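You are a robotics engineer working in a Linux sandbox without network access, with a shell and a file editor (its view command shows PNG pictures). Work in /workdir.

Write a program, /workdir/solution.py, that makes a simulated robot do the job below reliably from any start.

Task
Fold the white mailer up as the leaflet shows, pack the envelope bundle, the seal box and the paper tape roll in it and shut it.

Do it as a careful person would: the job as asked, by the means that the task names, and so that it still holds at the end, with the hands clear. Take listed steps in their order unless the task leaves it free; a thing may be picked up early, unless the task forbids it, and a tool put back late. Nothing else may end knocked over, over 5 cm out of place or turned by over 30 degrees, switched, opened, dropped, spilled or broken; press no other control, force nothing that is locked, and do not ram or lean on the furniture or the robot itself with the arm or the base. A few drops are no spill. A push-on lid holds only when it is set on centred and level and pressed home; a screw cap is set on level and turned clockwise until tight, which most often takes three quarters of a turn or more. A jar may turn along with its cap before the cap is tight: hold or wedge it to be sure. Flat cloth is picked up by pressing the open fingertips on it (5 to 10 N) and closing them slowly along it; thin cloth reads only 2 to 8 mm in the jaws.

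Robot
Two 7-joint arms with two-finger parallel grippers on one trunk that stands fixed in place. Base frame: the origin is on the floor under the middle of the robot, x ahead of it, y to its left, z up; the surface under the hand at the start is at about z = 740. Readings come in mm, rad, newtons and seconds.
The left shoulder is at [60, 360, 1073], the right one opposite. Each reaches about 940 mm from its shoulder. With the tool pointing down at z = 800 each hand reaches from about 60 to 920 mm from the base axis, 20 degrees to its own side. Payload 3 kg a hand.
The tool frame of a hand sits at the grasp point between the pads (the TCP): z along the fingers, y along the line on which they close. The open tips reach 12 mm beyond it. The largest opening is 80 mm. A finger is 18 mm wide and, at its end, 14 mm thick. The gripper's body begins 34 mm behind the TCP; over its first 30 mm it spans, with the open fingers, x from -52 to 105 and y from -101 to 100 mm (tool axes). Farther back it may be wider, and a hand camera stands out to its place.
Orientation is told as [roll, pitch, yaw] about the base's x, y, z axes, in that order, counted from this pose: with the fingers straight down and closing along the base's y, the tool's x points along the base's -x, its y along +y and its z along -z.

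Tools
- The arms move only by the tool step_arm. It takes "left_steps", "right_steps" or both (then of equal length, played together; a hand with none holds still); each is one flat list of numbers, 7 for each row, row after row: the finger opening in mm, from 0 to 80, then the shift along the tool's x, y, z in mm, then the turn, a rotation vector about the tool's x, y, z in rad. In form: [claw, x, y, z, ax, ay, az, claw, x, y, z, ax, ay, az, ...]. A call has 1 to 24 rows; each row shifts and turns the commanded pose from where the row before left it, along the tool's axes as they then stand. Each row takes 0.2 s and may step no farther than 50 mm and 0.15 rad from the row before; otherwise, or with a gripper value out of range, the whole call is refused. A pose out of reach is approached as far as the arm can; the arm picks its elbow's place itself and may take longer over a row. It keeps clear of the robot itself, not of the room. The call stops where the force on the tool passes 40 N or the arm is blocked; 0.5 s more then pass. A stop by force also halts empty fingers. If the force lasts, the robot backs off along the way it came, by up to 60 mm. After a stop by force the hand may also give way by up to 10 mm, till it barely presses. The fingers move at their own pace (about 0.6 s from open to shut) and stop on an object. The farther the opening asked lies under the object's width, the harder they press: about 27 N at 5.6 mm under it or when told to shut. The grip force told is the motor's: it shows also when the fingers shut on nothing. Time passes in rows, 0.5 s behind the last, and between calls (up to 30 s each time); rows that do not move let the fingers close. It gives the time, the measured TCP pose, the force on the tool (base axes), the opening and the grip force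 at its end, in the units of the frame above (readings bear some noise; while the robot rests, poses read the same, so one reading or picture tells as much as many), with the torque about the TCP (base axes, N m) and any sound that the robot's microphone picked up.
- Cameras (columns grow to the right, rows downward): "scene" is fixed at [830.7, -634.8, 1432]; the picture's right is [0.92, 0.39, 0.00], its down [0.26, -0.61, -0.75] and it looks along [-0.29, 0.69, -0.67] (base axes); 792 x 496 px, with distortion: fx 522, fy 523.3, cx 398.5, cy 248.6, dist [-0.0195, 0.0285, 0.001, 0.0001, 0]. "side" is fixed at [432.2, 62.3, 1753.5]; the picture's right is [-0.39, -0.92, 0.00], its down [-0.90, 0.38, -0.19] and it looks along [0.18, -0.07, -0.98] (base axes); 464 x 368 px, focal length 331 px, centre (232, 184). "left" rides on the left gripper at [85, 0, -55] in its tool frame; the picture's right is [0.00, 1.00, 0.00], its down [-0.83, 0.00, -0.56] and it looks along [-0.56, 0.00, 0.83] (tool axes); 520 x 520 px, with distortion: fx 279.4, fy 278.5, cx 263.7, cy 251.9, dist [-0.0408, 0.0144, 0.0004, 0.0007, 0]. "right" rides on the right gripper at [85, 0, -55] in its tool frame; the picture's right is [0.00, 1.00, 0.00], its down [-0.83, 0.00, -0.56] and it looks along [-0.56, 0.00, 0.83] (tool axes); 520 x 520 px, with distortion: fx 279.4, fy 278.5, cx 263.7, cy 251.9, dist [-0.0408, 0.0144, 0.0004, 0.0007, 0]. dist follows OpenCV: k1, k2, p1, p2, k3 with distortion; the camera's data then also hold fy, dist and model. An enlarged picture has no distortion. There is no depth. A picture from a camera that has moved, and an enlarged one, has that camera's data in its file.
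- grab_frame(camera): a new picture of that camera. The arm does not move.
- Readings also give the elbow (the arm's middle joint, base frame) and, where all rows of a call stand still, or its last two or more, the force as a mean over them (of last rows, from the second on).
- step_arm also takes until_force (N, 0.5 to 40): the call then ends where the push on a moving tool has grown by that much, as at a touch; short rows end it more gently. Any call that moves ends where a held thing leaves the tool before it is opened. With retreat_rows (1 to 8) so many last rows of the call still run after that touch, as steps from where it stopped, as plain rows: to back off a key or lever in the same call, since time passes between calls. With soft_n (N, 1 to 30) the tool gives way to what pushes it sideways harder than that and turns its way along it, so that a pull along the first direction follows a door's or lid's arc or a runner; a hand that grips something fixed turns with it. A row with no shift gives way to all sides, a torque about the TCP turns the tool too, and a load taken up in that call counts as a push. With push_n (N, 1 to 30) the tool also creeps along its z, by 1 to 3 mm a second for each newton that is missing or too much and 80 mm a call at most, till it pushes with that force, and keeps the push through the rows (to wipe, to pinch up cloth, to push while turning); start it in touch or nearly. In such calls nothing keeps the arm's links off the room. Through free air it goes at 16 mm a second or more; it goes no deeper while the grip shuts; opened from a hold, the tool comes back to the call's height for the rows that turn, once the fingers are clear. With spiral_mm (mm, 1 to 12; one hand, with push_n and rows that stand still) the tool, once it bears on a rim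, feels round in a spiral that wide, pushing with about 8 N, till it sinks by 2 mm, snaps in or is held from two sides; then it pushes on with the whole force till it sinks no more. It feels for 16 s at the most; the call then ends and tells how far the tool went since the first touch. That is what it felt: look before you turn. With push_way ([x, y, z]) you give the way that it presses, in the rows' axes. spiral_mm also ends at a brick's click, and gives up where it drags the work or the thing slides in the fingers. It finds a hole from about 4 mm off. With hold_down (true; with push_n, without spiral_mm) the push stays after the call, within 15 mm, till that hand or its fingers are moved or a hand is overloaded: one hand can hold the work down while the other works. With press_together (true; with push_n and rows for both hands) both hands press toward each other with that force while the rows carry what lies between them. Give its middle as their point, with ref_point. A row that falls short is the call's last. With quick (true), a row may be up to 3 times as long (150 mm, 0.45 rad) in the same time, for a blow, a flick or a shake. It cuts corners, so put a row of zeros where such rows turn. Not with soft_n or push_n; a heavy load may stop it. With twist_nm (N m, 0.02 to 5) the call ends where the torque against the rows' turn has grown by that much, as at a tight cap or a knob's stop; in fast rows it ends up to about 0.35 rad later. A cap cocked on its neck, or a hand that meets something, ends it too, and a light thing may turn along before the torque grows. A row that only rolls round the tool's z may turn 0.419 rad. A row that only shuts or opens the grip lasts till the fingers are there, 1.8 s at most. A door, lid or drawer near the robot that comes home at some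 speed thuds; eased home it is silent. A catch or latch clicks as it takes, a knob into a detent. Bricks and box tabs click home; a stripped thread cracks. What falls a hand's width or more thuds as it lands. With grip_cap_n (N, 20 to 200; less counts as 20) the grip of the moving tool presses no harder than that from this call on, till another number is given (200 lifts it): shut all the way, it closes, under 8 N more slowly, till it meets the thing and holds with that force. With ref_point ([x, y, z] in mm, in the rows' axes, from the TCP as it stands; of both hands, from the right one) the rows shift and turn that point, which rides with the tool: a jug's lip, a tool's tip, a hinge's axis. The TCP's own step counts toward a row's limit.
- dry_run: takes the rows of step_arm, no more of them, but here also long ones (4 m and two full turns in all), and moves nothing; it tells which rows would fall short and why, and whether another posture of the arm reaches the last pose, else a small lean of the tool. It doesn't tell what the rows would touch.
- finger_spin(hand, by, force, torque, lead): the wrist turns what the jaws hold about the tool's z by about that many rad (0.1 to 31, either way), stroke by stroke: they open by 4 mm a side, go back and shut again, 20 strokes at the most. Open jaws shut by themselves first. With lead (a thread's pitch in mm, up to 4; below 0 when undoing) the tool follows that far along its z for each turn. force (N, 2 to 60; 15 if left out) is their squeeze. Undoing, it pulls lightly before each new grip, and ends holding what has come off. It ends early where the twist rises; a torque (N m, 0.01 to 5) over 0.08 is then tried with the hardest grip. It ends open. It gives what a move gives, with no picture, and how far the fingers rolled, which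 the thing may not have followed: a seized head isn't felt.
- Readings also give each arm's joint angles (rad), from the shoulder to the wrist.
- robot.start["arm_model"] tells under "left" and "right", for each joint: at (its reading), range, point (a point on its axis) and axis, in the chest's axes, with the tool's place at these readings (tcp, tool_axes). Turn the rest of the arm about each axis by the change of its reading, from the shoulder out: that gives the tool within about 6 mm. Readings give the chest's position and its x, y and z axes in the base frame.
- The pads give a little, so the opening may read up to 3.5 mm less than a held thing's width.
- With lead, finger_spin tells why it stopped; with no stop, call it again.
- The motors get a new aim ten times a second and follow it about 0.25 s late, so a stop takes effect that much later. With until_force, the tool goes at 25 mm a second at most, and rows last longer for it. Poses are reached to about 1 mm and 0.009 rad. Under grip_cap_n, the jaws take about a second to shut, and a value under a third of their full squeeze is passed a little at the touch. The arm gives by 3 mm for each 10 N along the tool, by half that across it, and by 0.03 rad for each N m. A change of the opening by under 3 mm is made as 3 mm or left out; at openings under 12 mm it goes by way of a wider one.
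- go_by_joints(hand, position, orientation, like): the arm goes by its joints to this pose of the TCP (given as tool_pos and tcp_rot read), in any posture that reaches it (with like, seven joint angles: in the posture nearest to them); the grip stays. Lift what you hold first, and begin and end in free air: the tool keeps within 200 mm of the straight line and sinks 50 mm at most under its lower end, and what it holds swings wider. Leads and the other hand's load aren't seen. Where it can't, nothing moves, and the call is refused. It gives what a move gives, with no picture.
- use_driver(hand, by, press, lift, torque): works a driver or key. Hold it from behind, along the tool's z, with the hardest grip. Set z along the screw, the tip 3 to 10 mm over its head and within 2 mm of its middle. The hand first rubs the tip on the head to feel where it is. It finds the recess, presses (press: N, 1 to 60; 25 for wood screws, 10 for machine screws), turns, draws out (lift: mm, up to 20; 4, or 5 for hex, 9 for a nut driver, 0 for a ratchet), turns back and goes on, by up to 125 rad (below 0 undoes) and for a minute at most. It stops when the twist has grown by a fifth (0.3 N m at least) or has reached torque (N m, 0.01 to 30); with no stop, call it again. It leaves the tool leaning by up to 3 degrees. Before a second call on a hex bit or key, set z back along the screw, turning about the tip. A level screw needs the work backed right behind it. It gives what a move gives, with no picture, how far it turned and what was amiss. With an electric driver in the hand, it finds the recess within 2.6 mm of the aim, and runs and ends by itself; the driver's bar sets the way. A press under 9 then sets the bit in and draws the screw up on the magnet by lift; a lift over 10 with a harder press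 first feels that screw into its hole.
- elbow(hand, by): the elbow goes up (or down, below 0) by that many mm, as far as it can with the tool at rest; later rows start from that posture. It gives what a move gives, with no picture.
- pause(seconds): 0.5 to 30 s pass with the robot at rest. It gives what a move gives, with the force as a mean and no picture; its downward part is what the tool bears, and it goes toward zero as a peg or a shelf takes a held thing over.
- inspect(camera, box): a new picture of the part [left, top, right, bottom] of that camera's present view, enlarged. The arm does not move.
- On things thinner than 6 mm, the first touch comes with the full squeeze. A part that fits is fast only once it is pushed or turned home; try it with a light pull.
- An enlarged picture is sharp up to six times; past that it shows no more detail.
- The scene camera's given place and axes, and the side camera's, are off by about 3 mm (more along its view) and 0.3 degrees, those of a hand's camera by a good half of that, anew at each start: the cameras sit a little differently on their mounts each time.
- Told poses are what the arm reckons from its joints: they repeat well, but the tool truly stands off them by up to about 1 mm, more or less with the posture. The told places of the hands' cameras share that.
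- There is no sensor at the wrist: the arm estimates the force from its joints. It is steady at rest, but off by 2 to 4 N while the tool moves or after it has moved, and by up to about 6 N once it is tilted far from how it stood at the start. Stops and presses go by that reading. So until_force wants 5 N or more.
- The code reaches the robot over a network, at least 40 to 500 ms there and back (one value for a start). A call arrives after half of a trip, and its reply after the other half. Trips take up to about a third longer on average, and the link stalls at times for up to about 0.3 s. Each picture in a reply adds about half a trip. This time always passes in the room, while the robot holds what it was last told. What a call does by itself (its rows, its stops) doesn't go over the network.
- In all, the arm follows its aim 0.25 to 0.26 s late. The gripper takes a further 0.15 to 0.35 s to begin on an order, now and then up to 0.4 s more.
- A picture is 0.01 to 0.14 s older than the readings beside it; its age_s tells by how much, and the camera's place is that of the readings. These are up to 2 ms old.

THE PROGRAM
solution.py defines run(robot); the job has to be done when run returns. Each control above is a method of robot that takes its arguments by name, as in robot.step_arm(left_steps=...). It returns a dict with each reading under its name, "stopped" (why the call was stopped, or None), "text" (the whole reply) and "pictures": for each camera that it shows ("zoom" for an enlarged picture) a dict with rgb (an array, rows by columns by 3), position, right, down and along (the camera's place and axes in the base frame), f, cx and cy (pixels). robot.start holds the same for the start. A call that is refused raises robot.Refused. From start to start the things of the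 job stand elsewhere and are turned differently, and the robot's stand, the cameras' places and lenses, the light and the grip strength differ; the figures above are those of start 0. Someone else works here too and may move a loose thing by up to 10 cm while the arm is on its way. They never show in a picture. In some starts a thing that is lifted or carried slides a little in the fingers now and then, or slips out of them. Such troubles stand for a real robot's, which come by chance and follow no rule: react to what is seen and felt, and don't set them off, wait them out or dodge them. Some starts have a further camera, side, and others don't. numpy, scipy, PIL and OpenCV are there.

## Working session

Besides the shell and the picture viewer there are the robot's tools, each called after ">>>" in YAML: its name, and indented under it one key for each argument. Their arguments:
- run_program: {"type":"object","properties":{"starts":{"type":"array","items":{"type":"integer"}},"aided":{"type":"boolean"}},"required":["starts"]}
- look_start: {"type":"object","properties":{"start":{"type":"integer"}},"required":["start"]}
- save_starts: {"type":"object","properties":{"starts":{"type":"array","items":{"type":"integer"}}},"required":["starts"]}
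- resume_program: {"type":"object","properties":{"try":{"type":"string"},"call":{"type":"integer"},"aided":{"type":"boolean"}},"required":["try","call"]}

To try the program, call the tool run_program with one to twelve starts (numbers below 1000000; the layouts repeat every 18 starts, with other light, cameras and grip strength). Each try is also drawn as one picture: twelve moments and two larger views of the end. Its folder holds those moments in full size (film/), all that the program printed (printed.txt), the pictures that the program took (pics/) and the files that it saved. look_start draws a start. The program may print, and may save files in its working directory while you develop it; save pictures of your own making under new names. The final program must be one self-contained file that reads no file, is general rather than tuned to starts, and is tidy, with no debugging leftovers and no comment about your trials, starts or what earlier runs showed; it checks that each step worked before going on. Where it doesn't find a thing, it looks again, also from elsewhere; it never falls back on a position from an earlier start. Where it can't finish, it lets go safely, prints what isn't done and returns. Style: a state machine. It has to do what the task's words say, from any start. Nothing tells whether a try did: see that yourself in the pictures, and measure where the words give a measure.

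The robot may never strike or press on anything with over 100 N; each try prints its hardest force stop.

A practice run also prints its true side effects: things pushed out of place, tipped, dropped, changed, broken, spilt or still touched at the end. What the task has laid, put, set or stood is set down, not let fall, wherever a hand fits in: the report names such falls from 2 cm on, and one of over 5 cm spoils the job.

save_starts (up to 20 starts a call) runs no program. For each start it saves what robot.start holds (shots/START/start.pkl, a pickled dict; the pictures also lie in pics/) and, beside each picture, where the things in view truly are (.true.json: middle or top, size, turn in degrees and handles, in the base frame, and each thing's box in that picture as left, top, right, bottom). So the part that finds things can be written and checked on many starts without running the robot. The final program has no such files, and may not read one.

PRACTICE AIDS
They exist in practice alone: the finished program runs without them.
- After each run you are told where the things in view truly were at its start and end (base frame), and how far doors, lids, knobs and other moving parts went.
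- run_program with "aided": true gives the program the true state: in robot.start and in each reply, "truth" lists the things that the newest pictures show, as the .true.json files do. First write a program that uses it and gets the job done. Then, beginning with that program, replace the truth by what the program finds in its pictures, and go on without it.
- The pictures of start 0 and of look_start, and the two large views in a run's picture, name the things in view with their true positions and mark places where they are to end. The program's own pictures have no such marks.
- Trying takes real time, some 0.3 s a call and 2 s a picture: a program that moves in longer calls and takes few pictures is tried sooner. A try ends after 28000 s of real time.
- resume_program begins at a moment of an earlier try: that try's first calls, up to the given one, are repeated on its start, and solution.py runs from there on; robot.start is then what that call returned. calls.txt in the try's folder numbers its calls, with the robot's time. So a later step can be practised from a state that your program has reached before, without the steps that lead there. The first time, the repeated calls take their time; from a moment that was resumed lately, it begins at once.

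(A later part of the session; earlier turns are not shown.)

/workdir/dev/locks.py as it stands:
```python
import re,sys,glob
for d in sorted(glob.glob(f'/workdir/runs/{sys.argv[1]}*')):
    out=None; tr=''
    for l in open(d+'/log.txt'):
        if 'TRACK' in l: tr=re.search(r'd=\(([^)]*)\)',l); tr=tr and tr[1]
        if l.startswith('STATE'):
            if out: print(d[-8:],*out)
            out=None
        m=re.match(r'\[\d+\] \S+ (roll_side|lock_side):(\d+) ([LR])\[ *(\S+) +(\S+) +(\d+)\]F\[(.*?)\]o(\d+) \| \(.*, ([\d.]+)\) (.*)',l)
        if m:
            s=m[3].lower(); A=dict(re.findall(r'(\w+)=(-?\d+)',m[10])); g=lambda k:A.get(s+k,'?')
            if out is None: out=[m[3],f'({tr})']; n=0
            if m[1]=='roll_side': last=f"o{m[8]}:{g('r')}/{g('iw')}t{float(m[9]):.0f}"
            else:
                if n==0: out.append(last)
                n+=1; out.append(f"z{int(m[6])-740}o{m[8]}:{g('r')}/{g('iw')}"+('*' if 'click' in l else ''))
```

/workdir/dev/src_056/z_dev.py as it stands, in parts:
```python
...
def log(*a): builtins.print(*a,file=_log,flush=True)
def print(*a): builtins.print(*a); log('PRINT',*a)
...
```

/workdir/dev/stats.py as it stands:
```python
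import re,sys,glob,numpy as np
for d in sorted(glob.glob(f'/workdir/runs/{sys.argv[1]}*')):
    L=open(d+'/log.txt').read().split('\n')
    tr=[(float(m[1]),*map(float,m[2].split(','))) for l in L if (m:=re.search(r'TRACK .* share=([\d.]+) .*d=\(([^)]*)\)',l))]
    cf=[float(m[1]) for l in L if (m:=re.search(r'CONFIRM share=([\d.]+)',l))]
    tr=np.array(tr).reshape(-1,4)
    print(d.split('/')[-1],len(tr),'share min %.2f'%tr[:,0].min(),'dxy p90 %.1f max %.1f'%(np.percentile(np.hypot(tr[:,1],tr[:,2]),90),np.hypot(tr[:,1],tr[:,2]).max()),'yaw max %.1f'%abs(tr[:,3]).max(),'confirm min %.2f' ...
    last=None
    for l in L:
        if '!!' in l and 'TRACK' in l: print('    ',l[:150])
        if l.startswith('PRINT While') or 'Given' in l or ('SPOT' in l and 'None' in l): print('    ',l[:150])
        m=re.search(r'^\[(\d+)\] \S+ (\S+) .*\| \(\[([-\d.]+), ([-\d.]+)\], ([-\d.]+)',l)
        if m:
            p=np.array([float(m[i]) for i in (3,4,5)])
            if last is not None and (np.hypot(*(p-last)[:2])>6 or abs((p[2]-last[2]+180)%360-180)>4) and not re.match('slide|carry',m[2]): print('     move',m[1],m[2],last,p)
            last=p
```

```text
truly, parts that move: white mailer left lid wing turns from 90 (shut) to 0 (open) degrees: 0 at the start, 0 to 166.9 on the way, 95.7 at the end; white mailer lid turns from 90 (shut) to 0 (open) degrees: -0 at the start, -43.1 to 91.5 on the way, 91.5 at the end; white mailer tuck flap turns from 90 (shut) to 0 (open) degrees: -0 at the start, -0.2 to 115.6 on the way, 88.1 at the end; white mailer back wall turns from 90 (shut) to 0 (open) degrees: -0 at the start, -0 to 152.2 on the way, 91.1 at the end; white mailer left back ear turns from 90 (shut) to 0 (open) degrees: 0 at the start, -44.2 to 154.9 on the way, 89.5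 at the end; gusset envelope left flap turns from 90 (shut) to 0 (open) degrees: -0 at the start, -0 to -0 on the way, -0 at the end; white mailer right lid wing turns from 90 (shut) to 0 (open) degrees: 0 at the start, 0 to 169.7 on the way, 97.7 at the end; gusset envelope left gusset turns from 90 (shut) to 0 (open) degrees: -0 at the start, -0 to -0 on the way, -0 at the end
The mailer is folded, packed and shut.

start 215: the program ran to its end; ended at 969 s after 497 calls; force stops 0; side effects: none; picture: runs/057_start215/film.png
truly, at the start (base frame, mm): white mailer middle [572.0, 23.0, 741.0], turned -152.0 degrees; envelope bundle middle [470.0, 266.0, 748.0], turned -104.0 degrees; white mailer inside top [574.0, 19.0, 743.0], turned -152.0 degrees; seal box middle [652.0, 338.0, 748.0], turned 103.0 degrees; paper tape roll middle [488.0, -201.0, 748.0], turned 173.0 degrees; white mailer front wall middle [533.0, 95.0, 741.0], turned to 0.0 degrees (shut 90.0, open 0.0); white mailer lid middle [650.0, -122.0, 741.0], turned to -0.0 degrees (shut 90.0, open 0.0); white mailer left front ear middle [623.0, 143.0, 741.0], turned to -0.0 degrees (shut 90.0, open 0.0); white mailer tuck flap middle [687.0, -190.0, 741.0], turned to -0.0 degrees (shut 90.0, open 0.0); white mailer left lid wing middle [734.0, -77.0, 741.0], turned to 0.0 degrees (shut 90.0, open 0.0); white mailer back wall middle [611.0, -51.0, 741.0], turned to -0.0 degrees (shut 90.0, open 0.0); white mailer right lid wing middle [566.0, -167.0, 741.0], turned to 0.0 degrees (shut 90.0, open 0.0); white mailer right front ear middle [443.0, 46.0, 741.0], turned to -0.0 degrees (shut 90.0, open 0.0); white mailer left back ear middle [701.0, 0.0, 741.0], turned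 to 0.0 degrees (shut 90.0, open 0.0); white mailer right back ear middle [520.0, -98.0, 741.0], turned to 0.0 degrees (shut 90.0, open 0.0); white mailer left outer wall middle [673.0, 77.0, 741.0], turned to -0.0 degrees (shut 90.0, open 0.0)
truly, at the end (base frame, mm): white mailer middle [538.0, 26.0, 741.0], turned -87.0 degrees; envelope bundle middle [544.0, 26.0, 751.0], turned -87.0 degrees; white mailer inside top [542.0, 27.0, 743.0], turned -87.0 degrees; seal box middle [534.0, 24.0, 768.0], turned 93.0 degrees; paper tape roll middle [532.0, 28.0, 784.0], turned 146.0 degrees; gusset envelope left flap middle [549.0, -331.0, 741.0], turned to -0.0 degrees (shut 90.0, open 0.0); gusset envelope left gusset middle [549.0, -360.0, 741.0], turned to -0.0 degrees (shut 90.0, open 0.0); gusset envelope bottom flap middle [433.0, -450.0, 741.0], turned to 0.0 degrees (shut 90.0, open 0.0); gusset envelope bottom gusset middle [481.0, -450.0, 741.0], turned to 0.0 degrees (shut 90.0, open 0.0); gusset envelope middle [549.0, -450.0, 741.0], turned -90.0 degrees; white mailer left wall top middle [534.0, 106.0, 805.0], turned to 87.8 degrees (shut 90.0, open 0.0); white mailer right wall top middle [543.0, -54.0, 805.0], turned to 86.9 degrees (shut 90.0, open 0.0); white mailer right front ear middle [514.0, -55.0, 772.0], turned to 89.4 degrees (shut 90.0, open 0.0); white mailer left front ear middle [505.0, 105.0, 772.0], turned to 89.4 degrees (shut 90.0, open 0.0); gusset envelope top gusset middle [619.0, -450.0, 741.0], turned to 0.0 degrees (shut 90.0, open 0.0); white mailer left outer wall middle [534.0, 110.0, 773.0], turned to 89.6 degrees (shut 90.0, open 0.0)
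truly, parts that move: white mailer front wall turns from 90 (shut) to 0 (open) degrees: 0 at the start, 0 to 142.9 on the way, 89.3 at the end; white mailer lid turns from 90 (shut) to 0 (open) degrees: -0 at the start, -43.1 to 91.5 on the way, 91.5 at the end; white mailer left front ear turns from 90 (shut) to 0 (open) degrees: -0 at the start, -13.4 to 154.2 on the way, 89.4 at the end; white mailer tuck flap turns from 90 (shut) to 0 (open) degrees: -0 at the start, -0.2 to 118 on the way, 88.1 at the end; white mailer left lid wing turns from 90 (shut) to 0 (open) degrees: 0 at the start, 0 to 168 on the way, 95.5 at the end; white mailer back wall turns from 90 (shut) to 0 (open) degrees: -0 at the start, -0 to 152.2 on the way, 91.1 at the end; white mailer right lid wing turns from 90 (shut) to 0 (open) degrees: 0 at the start, 0 to 167.4 on the way, 95.5 at the end; white mailer right front ear turns from 90 (shut) to 0 (open) degrees: -0 at the start, -13.4 to 154.1 on the way, 89.4 at the end
The mailer is folded, packed and shut.
```

```bash
cd /workdir && cp -r src dev/src_057 && python3 dev/stats.py 057 2>&1 | cut -c1-170 | head -70; grep -h "STOP" runs/057_*/log.txt | cut -c1-60,200-400 | head -30
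```

```text
057_start140 34 share min 0.09 dxy p90 1.0 max 113.3 yaw max 3.5 confirm min 0.72
     move 355 lay:1323 [ 543. -160.  -89.] [ 546. -273.  -89.]
     PRINT While packing the three things: the thing does not go into the mailer.
057_start158 30 share min 0.78 dxy p90 1.5 max 1.9 yaw max 0.8 confirm min 0.61
057_start198 30 share min 0.76 dxy p90 1.7 max 2.3 yaw max 0.9 confirm min 0.77
     move 268 roll_side:1109 [544. -40. -90.] [546. -47. -91.]
     move 269 roll_side:1109 [546. -47. -91.] [544. -39. -90.]
     move 460 shut_lid:1235 [543. -42. -90.] [537. -48. -93.]
057_start199 30 share min 0.76 dxy p90 2.0 max 2.6 yaw max 0.7 confirm min 0.76
     move 296 roll_side:1109 [545. -78. -90.] [547. -84. -91.]
     move 297 roll_side:1109 [547. -84. -91.] [545. -78. -90.]
     move 489 shut_lid:1235 [540. -80. -90.] [534. -83. -94.]
057_start201 30 share min 0.70 dxy p90 1.4 max 1.8 yaw max 0.5 confirm min 0.63
       SPOT red r=30 base=0 None ([546.0, 164.0, 748.0], 113.0, 0)
     move 473 shut_lid:1235 [546. -23. -90.] [536. -24. -91.]
057_start203 31 share min 0.39 dxy p90 2.2 max 17.7 yaw max 1.2 confirm min 0.77
     move 267 roll_side:1109 [544. -59. -90.] [545. -67. -92.]
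     move 268 roll_side:1109 [545. -67. -92.] [545. -75. -92.]
     move 273 roll_side:1112 [545. -75. -91.] [543. -66. -90.]
     move 275 lock_side:1152 [543. -65. -90.] [543. -72. -90.]
     move 280 lock_side:1159 [543. -64. -90.] [545. -70. -91.]
057_start206 30 share min 0.77 dxy p90 1.5 max 1.7 yaw max 0.4 confirm min 0.74
057_start207 30 share min 0.75 dxy p90 1.9 max 2.2 yaw max 0.6 confirm min 0.74
057_start209 30 share min 0.76 dxy p90 1.3 max 1.7 yaw max 0.6 confirm min 0.80
     move 466 shut_lid:1235 [544. -21. -89.] [538. -25. -93.]
057_start211 30 share min 0.73 dxy p90 1.5 max 2.0 yaw max 0.7 confirm min 0.73
057_start213 31 share min 0.74 dxy p90 1.4 max 1.6 yaw max 0.9 confirm min 0.66
     move 264 roll_side:1109 [ 545. -159.  -90.] [ 547. -167.  -92.]
     move 265 roll_side:1109 [ 547. -167.  -92.] [ 544. -158.  -90.]
057_start215 30 share min 0.71 dxy p90 1.7 max 2.4 yaw max 0.6 confirm min 0.86
     move 291 roll_side:1109 [544.  20. -90.] [546.  13. -92.]
     move 292 roll_side:1109 [546.  13. -92.] [544.  21. -90.]
[251] 608s roll_side:1112 L[535 -80 785]F[ 0 -1 -1]o9 | ([54ool; the commanded pose is now the measured one 
[144] 288s start_lid:992 R[ 640 -185  755]F[0 1 1]o80 | ([63he 
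[257] 548s roll_side:1112 L[536 -79 786]F[-3 -3 -2]o9 | ([54e commanded pose is now the measured one 
[273] 567s lock_side:1150 L[534  41 786]F[ 1  0 -2]o9 | ([54ld thing left the tool; the commanded pose is now the measured one 
[471] 1022s shut_lid:1234 R[520 -22 838]F[-1 -1  2]o45 | ([5n the tool passed its limit at 40 N (the readings are from after the  
[203] 446s roll_side:1112 R[ 534 -138  785]F[-1  0 -1]o10 | he tool; the commanded pose is now the measured one 
[268] 582s roll_side:1109 L[539  92 871]F[0 3 1]o67 | ([545.n the tool passed its limit at 40 N (the readings are from after the 
[272] 593s roll_side:1112 L[534  -2 806]F[2 0 0]o44 | ([545.on the tool passed its limit at 46 N (the readings are from after the 
[19] 41s feel_table:944 R[ 438 -174  752]F[-2  2  1]o10 | ([the 
[102] 172s raise_back:1020 R[ 415 -142  757]F[-1  0  0]o70 |rom after the 
[185] 387s roll_side:1112 L[536 -41 786]F[ 0 -2 -2]o9 | ([54e commanded pose is now the measured one 
[271] 584s lock_side:1150 L[535  21 786]F[-1 -1  0]o9 | ([54ld thing left the tool; the commanded pose is now the measured one 
[19] 42s feel_table:944 R[411 -86 753]F[ 0 -1 -1]o10 | ([549
[168] 348s start_flap:975 R[ 513 -335  753]F[-1 -1  2]o0 | (he readings are from after the 
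[183] 386s roll_side:1112 R[ 537 -181  786]F[-1  3 -2]o9 | (; the commanded pose is now the measured one 
[68] 116s start_flap:976 R[ 593 -416  759]F[0 1 2]o30 | ([59  
[225] 452s roll_side:1112 R[536 -60 786]F[1 2 0]o9 | ([545.0mmanded pose is now the measured one 
```

View /workdir/runs/057_start140/film.png

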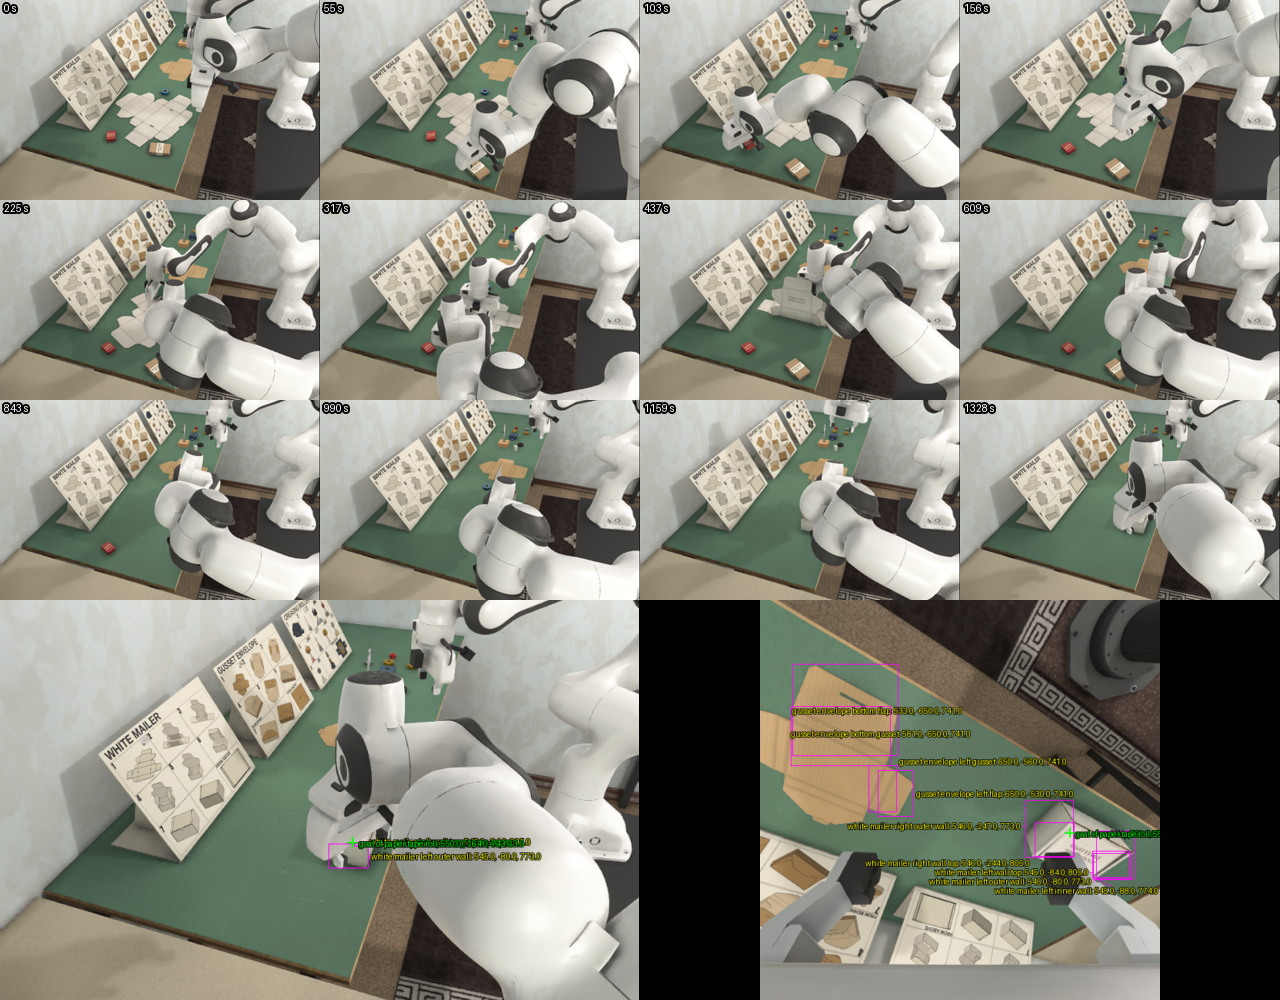

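```bash
cd /workdir && awk '/^\[34[0-9]\]|^\[35[0-9]\]|^\[36[0-9]\]/{p=1} /^\[37[5-9]\]/{p=0} p' runs/057_start140/log.txt | sed -e 's/| (\(\[[^]]*\], [-0-9.]*, [-0-9]*\)).*\(STOP.\{0,60\}\)/| \1 \2/' | cut -c1-170 | head -70
```

```text
[340] 812s stand_aside:1658 R[ 450 -490 1030]F[ 0 -1  0]o80 | ([543.0, -160.0], -89.0, 0) lr=88 l=8 rfe=89 rr=92  
[341] 817s hover:1266 L[532 154 816]F[1 0 1]o80 | ([543.0, -160.0], -89.0, 0) bw=89 fw=89 lbe=89 lfe=89 liw=92 low=90 lr=88 l=8  
[342] 818s hover:1266 L[533 153 815]F[-1 -1  2]o80 | ([543.0, -160.0], -89.0, 0) bw=89 fw=89 lbe=89 lfe=89 liw=92 low=90 lr=88 l=8  
  SPOT brown r=30 base=0 (array([535.6, 150.7]), 61) ([537.0, 150.0, 748.0], 61.0, 0)
[344] 820s pick:1284 L[530 154 780]F[0 0 3]o80 | ([543.0, -160.0], -89.0, 0) bw=89 fw=89 lbe=89 lfe=89 liw=92 low=90 lr=88 l=8  
[345] 822s pick:1285 L[530 154 759]F[-1 -1  1]o80 | ([543.0, -160.0], -89.0, 0) bw=89 fw=89 lbe=89 lfe=89 liw=92 low=90 lr=88 l=8  
[346] 824s pick:1288 L[530 155 759]F[-1 -1  1]o55 | ([543.0, -160.0], -89.0, 0) bw=89 fw=89 lbe=89 lfe=89 liw=92 low=90 lr=88 l=8  
   ~ envelope bundle [536. 151. 765.  61.  15.]
[347] 826s pick:1289 L[530 155 788]F[1 0 0]o54 | ([543.0, -160.0], -89.0, 0) bw=89 fw=89 lbe=89 lfe=89 liw=92 low=90 lr=88 l=8  
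   ~ envelope bundle [531.  89. 765.  91.  15.]
[348] 828s bring:1315 L[524  90 788]F[ 1 -1  2]o54 | ([543.0, -160.0], -89.0, 0) bw=89 fw=89 lbe=89 lfe=89 liw=92 low=90 lr=88 l=8  
[349] 829s bring:1315 L[526  90 788]F[ 1 -1  2]o54 | ([543.0, -160.0], -89.0, 0) bw=89 fw=89 lbe=89 lfe=89 liw=92 low=90 lr=88 l=8  
[350] 833s look:1556 R[ 475 -247 1092]F[-2 -1  0]o80 | ([543.0, -160.0], -89.0, 0) bw=89 fw=89 lbe=89 lfe=89 liw=92 low=90 lr=88 l=8  
[351] 834s look:1556 R[ 474 -248 1092]F[-1  0  0]o80 | ([543.0, -160.0], -89.0, 0) bw=89 fw=89 lbe=89 lfe=89 liw=92 low=90 lr=88 l=8  
  TRACK [] share=0.86 0.2s d=(-0.3,-0.1,-0.3) 
[353] 838s stand_aside:1658 R[ 450 -490 1030]F[-1  0  1]o80 | ([543.0, -160.0], -89.0, 0) bw=89 fw=89 lbe=89 lfe=89 liw=92 low=90 lr=88 l=8  
[354] 839s stand_aside:1658 R[ 450 -490 1030]F[-1  0  0]o80 | ([543.0, -160.0], -89.0, 0) bw=89 fw=89 lbe=89 lfe=89 liw=92 low=90 lr=88 l=8  
   ~ envelope bundle [ 534. -160.  811.   91.   15.]
[355] 843s lay:1323 L[ 528 -160  834]F[0 0 0]o54 | ([546.0, -273.0], -89.0, 0) bw=89 fw=89 lbe=89 lfe=89 liw=92 low=90 lr=87 l=9 rr=92  
   ~ envelope bundle [ 545. -161.  796.   91.   15.]
[356] 845s lay:1326 L[ 538 -160  820]F[ 0 -1  2]o54 | ([546.0, -274.0], -89.0, 0) bw=89 fw=89 lbe=89 lfe=89 liw=92 low=90 lr=87 l=9 rr=92  
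   ~ envelope bundle [531. -20. 766.  91.  15.]
[357] 848s lay:1328 L[525 -20 789]F[ 0 -1  3]o54 | ([545.0, -274.0], -89.0, 0) bw=89 fw=89 lbe=89 lfe=89 liw=92 low=90 lr=87 l=9  
   ~ envelope bundle [529.  70. 766.  91.  15.]
[358] 850s put_down:1303 L[523  70 789]F[ 0 -2  1]o54 | ([545.0, -274.0], -89.0, 0) lbe=89 lfe=89 liw=92 low=90 lr=87 rfe=89 row=90 rr=92  
[359] 851s put_down:1303 L[523  70 788]F[ 0 -1  2]o54 | ([545.0, -274.0], -89.0, 0) lbe=89 lfe=89 liw=92 low=90 lr=87 rfe=89 row=90 rr=92  
   ~ envelope bundle [532.  70. 749.  91.   0.]
[360] 854s put_down:1305 L[523  70 768]F[ 0 -1  2]o54 | ([545.0, -274.0], -89.0, 0) lbe=89 lfe=89 liw=92 low=90 lr=87 rfe=89 row=90 rr=92  
[361] 855s put_down:1306 L[523  70 768]F[ 0 -1  2]o76 | ([545.0, -274.0], -89.0, 0) lbe=89 lfe=89 liw=92 low=90 lr=87 rfe=89 row=90 rr=92  
[362] 856s put_down:1307 L[523  70 810]F[ 0 -1  1]o76 | ([545.0, -274.0], -89.0, 0) lbe=89 lfe=89 liw=92 low=90 lr=87 rfe=89 row=90 rr=92  
PRINT While packing the three things: the thing does not go into the mailer.
[363] 859s stand_aside:1658 R[ 450 -490 1030]F[-1  0  2]o80 | ([545.0, -274.0], -89.0, 0) lbe=89 lfe=89 liw=92 low=90 lr=87 rfe=89 row=90 rr=92  
[364] 860s stand_aside:1658 R[ 450 -490 1031]F[-2  0  0]o80 | ([545.0, -274.0], -89.0, 0) lbe=89 lfe=89 liw=92 low=90 lr=87 rfe=89 row=90 rr=92  
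[365] 863s back_off:1674 L[515  69 869]F[ 0 -2  2]o80 | ([545.0, -274.0], -89.0, 0) lbe=89 lfe=89 liw=92 low=90 lr=87 rfe=89 row=90 rr=92  
[366] 866s stand_aside:1658 L[ 450  170 1030]F[0 0 1]o80 | ([545.0, -274.0], -89.0, 0) fw=89 l=9 rbe=89 rfe=89 riw=88 row=90 rr=92  
[367] 868s stand_aside:1658 L[ 450  170 1030]F[0 0 1]o80 | ([545.0, -274.0], -89.0, 0) fw=89 l=9 rbe=89 rfe=89 riw=88 row=90 rr=92  
[368] 871s look:1556 L[ 491  -19 1159]F[-1 -1  0]o80 R[ 493 -301 1161]F[-2 -1  0]o80 | ([545.0, -274.0], -89.0, 0) fw=89 lr=87 l=9 rbe=89 rfe=89 riw=88 row=90 rr=92  
[369] 872s look:1556 L[ 491  -19 1160]F[ 0 -1  0]o80 R[ 491 -301 1160]F[-1 -2  1]o80 | ([545.0, -274.0], -89.0, 0) fw=89 lr=87 l=9 rbe=89 rfe=89 riw=88 row=90 rr=92  
  TRACK [] share=0.09 0.3s d=(2.0,113.3,-3.5) lr=90/87
  TRACK [] share=0.81 0.2s d=(0.4,0.7,-0.1) 
STATE pack @375 side=-1 held=None t=872
```

```bash
cd /workdir && cat > dev/slips.py <<'EOF'
import re,glob,sys,numpy as np
for d in sorted(sum([glob.glob(f'/workdir/runs/{a}*') for a in sys.argv[1:]],[])):
    L=open(d+'/log.txt').read().split('\n'); out=[]; rel={}
    pend=None
    for l in L:
        m=re.match(r'\s+~ (.*) \[(.*)\]',l)
        if m: pend=(m[1],np.array(m[2].split(),float)); continue
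        m=re.match(r'\[(\d+)\] \S+ (\w+):\d+ [LR]\[([^]]*)\]F\[[^]]*\]o(\d+)',l)
        if m and pend:
            n,c=pend; pend=None; p=np.array(m[3].split(),float)
            if m[2] in('pick','bring','lay','put_down') and c[2]>752:
                dz=c[2]-p[2]; dxy=np.hypot(*(c-np.r_[p,0,0])[:2])
                if (c[4]>3 or abs(dz+11)>4) and int(m[4])<60 and int(m[4])>0: out.append(f'{m[1]}:{m[2]} {n.split()[-1]} dz={dz:.0f} dxy={dxy:.0f} tilt={c[4]:.0f} o={m[4]}')
        elif m: pend=None
    tr=[l[6:70] for l in L if l.startswith('PRINT While')]
    if out or tr: print(d.split('/')[-1],out[:4],tr)
EOF
python3 dev/slips.py 053 054 055 057
```

```text
053_start108 [] ['While folding the wings: a hand is blocked.']
053_start112 [] ['While folding the wings: a place is out of reach.']
053_start113 [] ['While folding the wings: a place is out of reach.', 'While folding the wings: a place is out of reach.']
053_start115 [] ['While packing the three things: the jaws do not hold the thing.']
053_start116 ['379:lay roll dz=-18 dxy=4 tilt=28 o=56'] ['While packing the three things: the thing does not go into the m', 'While folding the wings: a place is out of reach.', 'While folding the wings: a place is out of reach.', 'While folding the wings: a place is out of reach.', 'While folding the wings: a place is out of reach.', 'While folding the wings: a place is out of reach.', 'While folding the wings: a place is out of reach.', 'While folding the wings: a place is out of reach.', 'While folding the wings: a place is out of reach.', 'While folding the wings: a place is out of reach.', 'While folding the wings: a place is out of reach.', 'While folding the wings: a place is out of reach.', 'While folding the wings: a place is out of reach.', 'While folding the wings: a place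 is out of reach.', 'While folding the wings: a place is out of reach.']
053_start118 [] ['While shutting the lid: step_arm was refused: -4.471650259929859']
053_start120 [] ['While folding the wings: a hand is blocked.', 'While shutting the lid: step_arm was refused: -24.88555557734766']
054_start132 [] ['While locking the sides: a hand is blocked.', 'While locking the sides: a hand is blocked.', 'While locking the sides: a hand is blocked.']
054_start134 [] ['While packing the three things: the mailer has been moved.', 'While packing the three things: the mailer has been moved.', 'While packing the three things: the mailer has been moved.', 'While packing the three things: the mailer has been moved.']
054_start135 [] ['While packing the three things: the mailer has been moved.', 'While packing the three things: the mailer has been moved.', 'While packing the three things: the mailer has been moved.', 'While packing the three things: the mailer has been moved.']
054_start137 [] ['While packing the three things: the mailer has been moved.', 'While packing the three things: a finger came down on something.', 'While packing the three things: a finger came down on something.', 'While packing the three things: a finger came down on something.']
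054_start138 [] ['While packing the three things: the mailer has been moved.', 'While packing the three things: the mailer has been moved.']
054_start139 [] ['While packing the three things: the mailer has been moved.', 'While packing the three things: a finger came down on something.', 'While packing the three things: a finger came down on something.', 'While packing the three things: a finger came down on something.']
054_start140 [] ['While measuring the blank: a place is out of reach.', 'While measuring the blank: a place is out of reach.', 'While measuring the blank: a place is out of reach.', 'While measuring the blank: a place is out of reach.']
054_start142 [] ['While packing the three things: the jaws do not hold the thing.', 'While shutting the lid: go_by_joints was refused: it found no wa']
055_start108 [] ['While making room: the jaws do not hold the thing.', 'While packing the three things: the jaws do not hold the thing.', 'While packing the three things: the jaws do not hold the thing.']
055_start110 [] ['While packing the three things: the jaws do not hold the thing.']
055_start112 [] ['While packing the three things: the jaws do not hold the thing.']
055_start113 [] ['While packing the three things: the jaws do not hold the thing.', 'While packing the three things: the jaws do not hold the thing.']
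055_start115 [] ['While packing the three things: the jaws do not hold the thing.', 'While packing the three things: the jaws do not hold the thing.']
055_start116 [] ['While packing the three things: the jaws do not hold the thing.']
055_start132 [] ['While packing the three things: the jaws do not hold the thing.']
055_start135 [] ['While packing the three things: the jaws do not hold the thing.']
055_start137 [] ['While packing the three things: the jaws do not hold the thing.']
055_start139 [] ['While packing the three things: the jaws do not hold the thing.']
055_start140 [] ['While laying the blank straight: a hand is blocked.', 'While laying the blank straight: the mailer is not to be seen.', 'While laying the blank straight: the mailer is not to be seen.', 'While laying the blank straight: the mailer is not to be seen.', 'While laying the blank straight: the mailer is not to be seen.', 'While laying the blank straight: the mailer is not to be seen.', 'While laying the blank straight: the mailer is not to be seen.', 'While laying the blank straight: the mailer is not to be seen.', 'While laying the blank straight: the mailer is not to be seen.', 'While laying the blank straight: the mailer is not to be seen.', 'While laying the blank straight: the mailer is not to be seen.', 'While laying the blank straight: the mailer is not to be seen.', 'While laying the blank straight: the mailer is not to be seen.', 'While laying the blank straight: the mailer is not to be seen.', 'While laying the blank straight: the mailer is not to be seen.']
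057_start140 ['347:pick bundle dz=-23 dxy=7 tilt=15 o=54', '348:bring bundle dz=-23 dxy=7 tilt=15 o=54', '355:lay bundle dz=-23 dxy=6 tilt=15 o=54', '356:lay bundle dz=-24 dxy=7 tilt=15 o=54'] ['While packing the three things: the thing does not go into the m']
057_start158 ['359:lay bundle dz=-15 dxy=7 tilt=4 o=55', '360:lay bundle dz=-14 dxy=7 tilt=4 o=55'] []
057_start211 ['316:lay box dz=-18 dxy=2 tilt=2 o=50'] []
```

```bash
cd /workdir && awk '/^\[25[5-9]\]/{p=1} /^\[29[0-9]\]/{p=0} p' runs/057_start203/log.txt | sed -e 's/ bw=[0-9-]*//; s/ fw=[0-9-]*//; s/ r[a-z]*=[0-9-]*//g' | cut -c1-200 | head -50
```

```text
[255] 553s feel_table:944 L[511 179 752]F[-1  1  1]o0 | ([544.0, -59.0], -90.0, 0)  
[256] 554s feel_table:944 L[512 179 758]F[ 0 -1  0]o0 | ([544.0, -59.0], -90.0, 0)  
[257] 556s start_flap:975 L[512 166 753]F[1 7 1]o0 | ([544.0, -61.0], -91.0, 0)  
[258] 559s start_flap:976 L[511 134 827]F[ 1  0 -2]o0 | ([544.0, -59.0], -90.0, 0) lfe=90 liw=-2 lr=7  
[259] 562s start_flap:977 L[511 184 757]F[ 1 -1  0]o0 | ([544.0, -59.0], -90.0, 0) liw=-2 lr=7 l=9  
[260] 566s look:1556 L[ 474  142 1039]F[ 2 -1 -1]o80 | ([544.0, -59.0], -90.0, 0) lbe=88 lfe=90 l=9  
[261] 567s look:1556 L[ 475  145 1040]F[ 0 -1  1]o80 | ([544.0, -59.0], -90.0, 0) lbe=88 lfe=90 l=9  
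  TRACK ['low', 'lr'] share=0.90 0.4s d=(-1.7,0.1,-0.6) 
STATE start_side @262 side=-1 held=('right', (54, 20)) t=567
STATE roll_side @262 side=-1 held=('right', (54, 20)) t=567
[263] 572s roll_side:1106 L[537 185 777]F[1 1 2]o0 | ([544.0, -59.0], -90.0, 0) liw=-2 lr=7 l=9  
[264] 573s roll_side:1106 L[536 186 776]F[2 1 1]o0 | ([544.0, -59.0], -90.0, 0) liw=-2 lr=7 l=9  
[265] 574s roll_side:1107 L[536 186 753]F[1 0 1]o0 | ([544.0, -59.0], -90.0, 0) liw=-2 lr=7 l=9  
[266] 576s roll_side:1108 L[536 172 753]F[ 1  1 -2]o0 | ([544.0, -59.0], -90.0, 0) liw=-2 lr=7  
[267] 581s roll_side:1109 L[538  94 868]F[ 5 22  4]o44 | ([545.0, -67.0], -92.0, 2) liw=14 low=43 lr=36  
[268] 582s roll_side:1109 L[539  92 871]F[0 3 1]o67 | ([545.0, -75.0], -92.0, 2) liw=11 low=48 lr=38 lw=4 STOP stopped in row 3 (right hand): the force on the tool passed its limit at 40 N (the readin
[269] 584s roll_side:1109 L[535  79 868]F[1 4 1]o80 | ([544.0, -74.0], -91.0, 2) liw=13 low=51 lr=48 lw=4  
[270] 588s roll_side:1110 L[534  27 816]F[2 1 1]o80 | ([545.0, -74.0], -91.0, 1) lbe=88 lfe=90 liw=11 low=66 lr=93 lw=4  
[271] 589s roll_side:1111 L[534  22 809]F[-1  2  5]o80 | ([545.0, -76.0], -92.0, 0) lbe=92 lfe=90 liw=13 low=68 lr=94 lw=4  
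[272] 593s roll_side:1112 L[534  -2 806]F[2 0 0]o44 | ([545.0, -75.0], -91.0, 0) lbe=90 lfe=90 liw=70 low=81 lr=51 lw=4 STOP stopped in row 16 (left hand): the force on the tool passed its limit at 46
[273] 595s roll_side:1112 L[532  16 787]F[ -2 -18   0]o14 | ([543.0, -66.0], -90.0, 0) lbe=90 lfe=90 liw=110 low=90 lr=70  
[274] 598s lock_side:1150 L[531  15 786]F[ -2 -18  -2]o10 | ([543.0, -65.0], -90.0, 0) lbe=90 lfe=90 liw=109 low=90 lr=71  
[275] 601s lock_side:1152 L[530  10 785]F[ 0 -3  0]o13 | ([543.0, -72.0], -90.0, 0) lbe=90 lfe=90 liw=107 low=90 lr=72  
[276] 605s lock_side:1155 L[532  14 774]F[ -2 -19   7]o10 | ([543.0, -66.0], -90.0, 0) lbe=90 lfe=90 liw=103 low=90 lr=78  
[277] 607s lock_side:1155 L[534  16 772]F[  0 -16  11]o17 | ([544.0, -68.0], -90.0, 0) lbe=89 lfe=89 liw=94 low=90 lr=87  ['heard: click']
[278] 609s lock_side:1157 L[534  18 772]F[ -1 -10  14]o20 | ([543.0, -68.0], -90.0, 0) lbe=89 lfe=89 liw=92 low=90 lr=88  
[279] 612s lock_side:1158 L[532  19 784]F[ -1 -10  -5]o20 | ([543.0, -64.0], -90.0, 4) lbe=89 lfe=89 liw=92 low=90 lr=88  
[280] 614s lock_side:1159 L[532  16 783]F[2 1 0]o60 | ([545.0, -70.0], -91.0, 3) lbe=89 lfe=89 liw=92 low=90 lr=87  
[281] 616s lock_side:1160 L[524  23 846]F[ 0  4 -1]o60 | ([545.0, -71.0], -91.0, 3) lbe=89 lfe=89 liw=92 low=90 lr=87 lw=4  
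[282] 619s look:1556 L[ 474   27 1091]F[ 1  1 -1]o80 | ([545.0, -71.0], -91.0, 3) lfe=89 liw=92 l=5  
[283] 620s look:1556 L[ 474   29 1090]F[ 2 -1  1]o80 | ([545.0, -71.0], -91.0, 3) lfe=89 liw=92 l=5  
  TRACK ['l'] share=0.39 0.4s d=(-0.1,17.7,-1.2) 
  TRACK ['l'] share=0.67 0.4s d=(-0.8,-1.6,-0.8)/90 l=10/5
STATE roll_side @286 side=-1 held=('right', (54, 20)) t=620
STATE pack @286 side=1 held=('right', (54, 20)) t=620
[287] 628s stand_aside:1658 L[ 450  257 1030]F[ 2  0 -1]o80 | ([545.0, -71.0], -91.0, 3) lfe=89 liw=92 l=5  
[288] 629s stand_aside:1658 L[ 450  257 1030]F[ 2  1 -1]o80 | ([545.0, -71.0], -91.0, 3) lfe=89 liw=92 l=5  
[289] 631s let_go_front:1062 R[ 491 -119  786]F[ 0 -1 -1]o50 | ([546.0, -73.0], -91.0, 0) lfe=89 liw=92 l=5  
```

```bash
cd /workdir && python3 dev/locks.py 057 | cut -c1-200 | head -40
```

```text
start140 L (-0.6,0.5,0.2) o9:69/110t0 z46o9:70/111 z46o9:69/111 z34o9:72/108 z32o12:83/96* z32o18:89/91 z46o18:89/91 z46o60:89/91 z105o60:89/91
start140 R (-0.4,-0.4,-0.3) o12:72/101t0 z46o9:71/109 z46o12:70/106 z34o10:70/108 z34o13:71/108 z33o9:75/105 z31o12:92/88* z31o18:92/88 z46o18:92/88 z46o60:92/88 z105o60:92/88
start158 L (0.3,1.3,0.1) o10:70/109t0 z46o9:71/109 z47o13:70/105 z34o9:73/107 z32o12:86/93* z32o18:89/90 z46o18:89/90 z46o60:89/90 z105o60:89/90
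start158 R (0.4,-0.0,0.2) o17:88/78t1 z47o9:70/110 z47o12:76/103 z32o10:84/96* z32o12:90/89 z31o18:90/89 z46o18:90/89 z46o60:90/89 z106o60:90/89
start198 R (-0.6,0.1,-0.2) o11:70/107t0 z46o9:70/110 z47o12:69/105 z34o9:73/107 z32o12:88/91* z32o18:89/90 z46o18:89/90 z46o60:89/90 z106o60:89/90
start198 L (-0.8,1.4,0.2) o12:72/102t0 z46o9:71/109 z46o9:72/108 z46o12:70/107 z34o9:74/106 z32o12:91/89* z32o18:91/89 z46o18:90/89 z46o60:90/89 z105o60:90/89
start199 R (-0.9,0.3,0.2) o12:71/104t0 z46o9:71/109 z46o12:70/109 z34o10:70/109 z34o13:70/109 z34o10:70/108 z34o10:70/108 z34o10:70/108 z34o10:70/108 z32o9:84/96* z32o12:91/89 z32o18:90/89 z46o18:90/8
start199 L (-1.3,1.1,0.3) o16:84/83t1 z46o9:70/110 z46o12:70/106 z34o9:73/107 z32o12:90/89* z32o18:90/89 z46o18:90/89 z46o59:90/89 z106o59:90/89
start201 L (-0.6,0.9,0.1) o10:69/110t0 z47o9:74/106 z47o12:74/105 z32o10:85/96* z32o12:89/91 z32o18:89/90 z46o18:89/90 z46o60:89/90 z106o60:89/90
start201 R (-0.7,0.3,0.2) o18:89/76t1 z46o12:74/100 z49o10:70/106 z49o12:70/108 z34o10:70/108 z34o12:70/108 z33o9:74/106 z32o12:91/88* z32o18:91/88 z46o18:91/89 z46o60:91/89 z105o60:91/89
start203 R (-1.9,0.1,-0.2) o10:70/109t0 z46o9:71/109 z46o12:70/109 z33o9:73/107 z32o12:85/94* z31o18:89/90 z46o18:89/90 z46o60:89/90 z105o60:89/90
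start203 L (-1.7,0.1,-0.6) o14:70/110t0 z46o10:71/109 z45o13:72/107 z34o10:78/103 z32o17:87/94* z32o20:88/92 z44o20:88/92 z43o60:87/92 z106o60:87/92
start206 L (-0.1,0.1,-0.1) o9:70/110t0 z46o9:70/110 z46o12:70/105 z34o10:70/108 z34o12:70/109 z34o9:72/108 z33o12:83/97* z32o18:89/90 z46o18:89/90 z46o60:89/90 z105o60:89/90
start206 R (-1.2,-0.7,-0.0) o16:82/86t1 z46o10:78/102 z46o12:78/101 z32o10:89/92* z31o12:89/90 z31o18:90/89 z45o18:90/89 z45o60:90/89 z104o60:90/89
start207 R (-0.0,-1.6,-0.1) o11:70/107t0 z46o9:68/112 z46o12:70/109 z34o9:73/107 z32o12:89/90* z32o18:90/90 z46o18:90/90 z46o60:90/90 z105o60:90/90
start207 L (-0.3,0.5,-0.2) o14:76/94t1 z46o9:71/109 z46o9:71/109 z46o12:70/107 z36o10:70/109 z33o13:91/88* z33o18:91/88 z45o18:91/88 z45o59:91/88 z104o59:91/88
start209 R (0.5,0.2,-0.1) o12:72/101t0 z46o9:70/110 z47o10:70/109 z34o9:72/108 z32o12:88/91* z32o18:89/90 z47o18:89/90 z46o60:89/90 z105o60:89/90
start209 L (0.4,0.9,-0.1) o16:83/84t1 z46o9:73/107 z47o12:70/109 z33o9:74/106 z32o12:89/90* z32o18:90/90 z47o18:90/90 z46o60:90/90 z106o60:90/90
start211 R (-0.0,-1.1,-0.1) o9:69/111t0 z46o9:68/112 z46o12:67/108 z34o9:72/108 z32o12:83/96* z32o18:89/90 z46o18:89/90 z46o60:89/90 z105o60:89/90
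start211 L (-0.5,-0.0,-0.4) o16:83/85t1 z47o9:70/110 z47o12:70/107 z34o10:70/108 z34o13:70/108 z34o9:73/107 z32o12:91/88* z32o18:91/88 z47o18:91/88 z47o60:91/88 z105o60:91/88
start213 R (-0.1,0.7,0.0) o13:72/102t0 z46o9:71/109 z46o10:70/109 z34o10:70/108 z34o13:70/109 z34o9:73/107 z32o12:89/90* z32o18:90/90 z45o18:90/90 z46o60:90/90 z105o60:90/90
start213 L (-0.9,0.7,0.2) o17:86/81t1 z46o9:69/111 z46o13:70/106 z34o9:73/107 z32o12:89/90* z32o18:89/90 z46o18:89/90 z46o60:89/90 z105o60:89/90
start215 R (0.3,0.1,-0.1) o9:69/111t0 z46o9:69/111 z46o10:70/108 z34o10:70/108 z33o12:70/109 z33o9:73/107 z32o12:86/93* z32o18:89/90 z46o18:89/90 z46o60:89/90 z105o60:89/90
start215 L (-0.5,2.3,-0.5) o17:86/80t1 z46o9:69/111 z46o13:70/107 z34o10:73/107 z32o12:90/90* z32o18:90/90 z47o18:90/90 z47o60:90/90 z105o60:90/90
```

```bash
cd /workdir && for d in runs/057_start{140,158,198,199,201,203,213,215}; do echo $d; grep -E "roll_side:(1108|1109|1110)" $d/log.txt | sed -E 's/^\[[0-9]+\] [0-9]+s roll_side://; s/ (fw|[lr]fe|[lr]be)=[0-9-]*//g; s/\[[0-9 -]*\]F/F/' | cut -c1-130; done | head -70
```

```text
runs/057_start140
1108 LF[0 1 2]o0 | ([545.0, -161.0], -90.0, 0) bw=80 low=2 lr=8  
1109 LF[2 2 2]o49 | ([544.0, -161.0], -90.0, 0) bw=80 liw=8 low=66 lr=22  
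1109 LF[1 2 0]o80 | ([544.0, -161.0], -90.0, 0) bw=80 liw=7 low=78 lr=21  
1110 LF[-1  0  4]o80 | ([545.0, -161.0], -90.0, 0) bw=80 liw=12 low=90 lr=67 l=10  
1108 RF[ 0 -2  0]o0 | ([543.0, -160.0], -89.0, 0) bw=89 liw=91 low=90 lr=88 row=3 rr=8  
1109 RF[ 0 -2  2]o49 | ([543.0, -161.0], -89.0, 1) liw=92 low=90 lr=88 riw=10 row=64 rr=23  
1109 RF[-2 -2  1]o80 | ([543.0, -161.0], -89.0, 1) liw=92 low=90 lr=88 riw=8 row=78 rr=21  
1110 RF[-1 -1  3]o80 | ([543.0, -161.0], -89.0, 1) liw=92 low=90 lr=88 riw=11 row=90 rr=71  
runs/057_start158
1108 LF[2 0 0]o0 | ([545.0, -160.0], -90.0, 0) bw=81 low=2 lr=4  
1109 LF[ 0  1 -1]o49 | ([545.0, -160.0], -90.0, 0) bw=81 liw=8 low=66 lr=22  
1109 LF[ 0  1 -1]o80 | ([545.0, -160.0], -90.0, 0) bw=81 liw=7 low=78 lr=20  
1110 LF[2 2 0]o80 | ([545.0, -160.0], -90.0, 0) bw=81 liw=11 low=90 lr=66 l=9  
1108 RF[ 0 -2  1]o0 | ([544.0, -159.0], -90.0, 0) bw=89 liw=91 low=90 lr=88 row=2 rr=8  
1109 RF[ 2 -2  3]o50 | ([544.0, -159.0], -89.0, 1) liw=91 low=90 lr=88 riw=11 row=62 rr=26  
1109 RF[ 1 -1  2]o80 | ([544.0, -159.0], -90.0, 1) liw=91 low=90 lr=88 riw=9 row=75 rr=23  
1110 RF[ 2 -2  2]o80 | ([544.0, -159.0], -90.0, 1) liw=91 low=90 lr=88 riw=11 row=90 rr=70  
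runs/057_start198
1108 RF[-2  0 -1]o0 | ([545.0, -39.0], -90.0, 0) bw=82 row=3 rr=7  
1109 RF[ 0 -1  2]o49 | ([545.0, -39.0], -90.0, 0) bw=82 riw=8 row=68 rr=19  
1109 RF[-1  0  1]o80 | ([545.0, -39.0], -90.0, 0) bw=82 riw=6 row=80 rr=18  
1110 RF[-1  0  2]o80 | ([545.0, -39.0], -90.0, 0) bw=82 l=8 riw=11 row=90 rr=68  
1108 LF[ 0  1 -1]o0 | ([544.0, -40.0], -90.0, 0) bw=89 liw=-2 low=3 lr=4 riw=90 row=90 rr=89  
1109 LF[ 3 18  6]o48 | ([546.0, -47.0], -91.0, 1) bw=83 liw=11 low=54 lr=25 lw=26 riw=90 row=90 rr=89  
1109 LF[-1  3 -1]o80 | ([544.0, -39.0], -90.0, 1) liw=9 low=76 lr=23 lw=7 riw=90 row=90 rr=89  
1110 LF[0 2 2]o80 | ([544.0, -39.0], -90.0, 1) liw=11 low=90 lr=69 lw=7 riw=90 row=90 rr=89  
runs/057_start199
1108 RF[-2  0  1]o0 | ([546.0, -78.0], -90.0, 0) bw=82 row=2 rr=8  
1109 RF[-3 -2  1]o49 | ([546.0, -78.0], -90.0, 0) bw=82 riw=8 row=67 rr=21  
1109 RF[-2  0  2]o80 | ([546.0, -79.0], -90.0, 0) bw=82 riw=7 row=79 rr=20  
1110 RF[-2  0  2]o80 | ([546.0, -78.0], -90.0, 0) bw=82 l=9 riw=11 row=90 rr=69  
1108 LF[1 3 1]o0 | ([545.0, -78.0], -90.0, 0) bw=89 low=3 lr=7 riw=89 row=90 rr=90  
1109 LF[4 5 3]o49 | ([547.0, -84.0], -91.0, 1) bw=84 liw=11 low=57 lr=24 lw=17 riw=89 row=90 rr=90  
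1109 LF[3 3 2]o80 | ([545.0, -78.0], -90.0, 1) liw=8 low=77 lr=21 lw=6 riw=89 row=90 rr=90  
1110 LF[3 3 4]o80 | ([545.0, -78.0], -90.0, 1) liw=11 low=90 lr=70 lw=6 riw=89 row=90 rr=90  
runs/057_start201
1108 LF[ 0 -1  1]o0 | ([545.0, -21.0], -90.0, 0) bw=82 liw=-2 lr=6  
1109 LF[1 1 2]o49 | ([546.0, -21.0], -90.0, 0) bw=82 liw=12 low=57 lr=34  
1109 LF[-1 -1  2]o80 | ([546.0, -21.0], -90.0, 0) bw=82 liw=11 low=69 lr=35  
1110 LF[1 0 5]o80 | ([545.0, -21.0], -90.0, 0) bw=82 liw=11 low=90 lr=67 l=9  
1108 RF[0 0 0]o0 | ([545.0, -20.0], -90.0, 0) bw=89 liw=90 low=90 lr=89 row=3 rr=6  
1109 RF[-2 -1  1]o49 | ([545.0, -21.0], -90.0, 1) liw=91 low=90 lr=89 riw=10 row=66 rr=21  
1109 RF[-1 -2  1]o80 | ([545.0, -21.0], -90.0, 1) liw=91 low=90 lr=89 riw=8 row=80 rr=18  
1110 RF[-3 -1  2]o80 | ([545.0, -21.0], -90.0, 1) liw=91 low=90 lr=89 riw=10 row=90 rr=72  
runs/057_start203
1108 RF[-1 -1  0]o0 | ([545.0, -58.0], -90.0, 0) bw=81 row=3 rr=6  
1109 RF[-1 -1 -1]o49 | ([545.0, -57.0], -90.0, 0) bw=81 riw=7 row=69 rr=17  
1109 RF[-1 -2  0]o80 | ([545.0, -58.0], -90.0, 0) bw=81 riw=7 row=80 rr=17  
1110 RF[ 0 -1  2]o80 | ([545.0, -57.0], -90.0, 0) bw=81 l=11 riw=12 row=90 rr=66  
1108 LF[ 1  1 -2]o0 | ([544.0, -59.0], -90.0, 0) bw=89 liw=-2 lr=7 riw=90 row=90 rr=89  
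1109 LF[ 5 22  4]o44 | ([545.0, -67.0], -92.0, 2) bw=88 liw=14 low=43 lr=36 riw=90 row=90 rr=89  
1109 LF[0 3 1]o67 | ([545.0, -75.0], -92.0, 2) bw=88 liw=11 low=48 lr=38 lw=4 riw=91 row=90 rr=88 STOP stopped in row 3 (right han
1109 LF[1 4 1]o80 | ([544.0, -74.0], -91.0, 2) bw=88 liw=13 low=51 lr=48 lw=4 riw=91 row=90 rr=88  
1110 LF[2 1 1]o80 | ([545.0, -74.0], -91.0, 1) liw=11 low=66 lr=93 lw=4 riw=91 row=90 rr=88  
runs/057_start213
1108 RF[ 0 -1  1]o0 | ([545.0, -159.0], -90.0, 0) bw=82 row=2 rr=8  
1109 RF[ 0 -2  2]o49 | ([545.0, -160.0], -90.0, 0) bw=82 riw=8 row=68 rr=20  
1109 RF[ 1 -2  1]o80 | ([545.0, -160.0], -90.0, 0) bw=82 riw=8 row=79 rr=19  
1110 RF[1 0 3]o80 | ([545.0, -159.0], -90.0, 0) bw=82 l=8 riw=12 row=90 rr=68  
1108 LF[-2  0  0]o0 | ([545.0, -159.0], -90.0, 0) bw=89 liw=-2 lr=4 riw=90 row=90 rr=90  
1109 LF[ 4 23  5]o46 | ([547.0, -167.0], -92.0, 2) bw=88 liw=13 low=40 lr=42 lw=3 riw=90 row=90 rr=90  
1109 LF[0 1 0]o80 | ([544.0, -158.0], -90.0, 1) liw=12 low=57 lr=51 lw=5 riw=90 row=90 rr=90  
1110 LF[-1  0  0]o80 | ([544.0, -159.0], -89.0, 1) liw=11 low=78 lr=83 lw=5 riw=90 row=90 rr=89  
runs/057_start215
1108 RF[ 0 -1  0]o0 | ([545.0, 21.0], -90.0, 0) bw=82 rr=5  
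1109 RF[-1 -1  2]o49 | ([545.0, 21.0], -90.0, 0) bw=82 riw=12 row=51 rr=45  
1109 RF[ 0 -1  2]o80 | ([545.0, 21.0], -90.0, 0) bw=82 riw=11 row=62 rr=46  
1110 RF[2 0 2]o80 | ([545.0, 21.0], -90.0, 0) bw=82 l=8 riw=11 row=80 rr=79  
1108 LF[-3  2 -2]o0 | ([544.0, 20.0], -90.0, 0) bw=89 liw=-2 lr=5 riw=90 row=90 rr=89  
```

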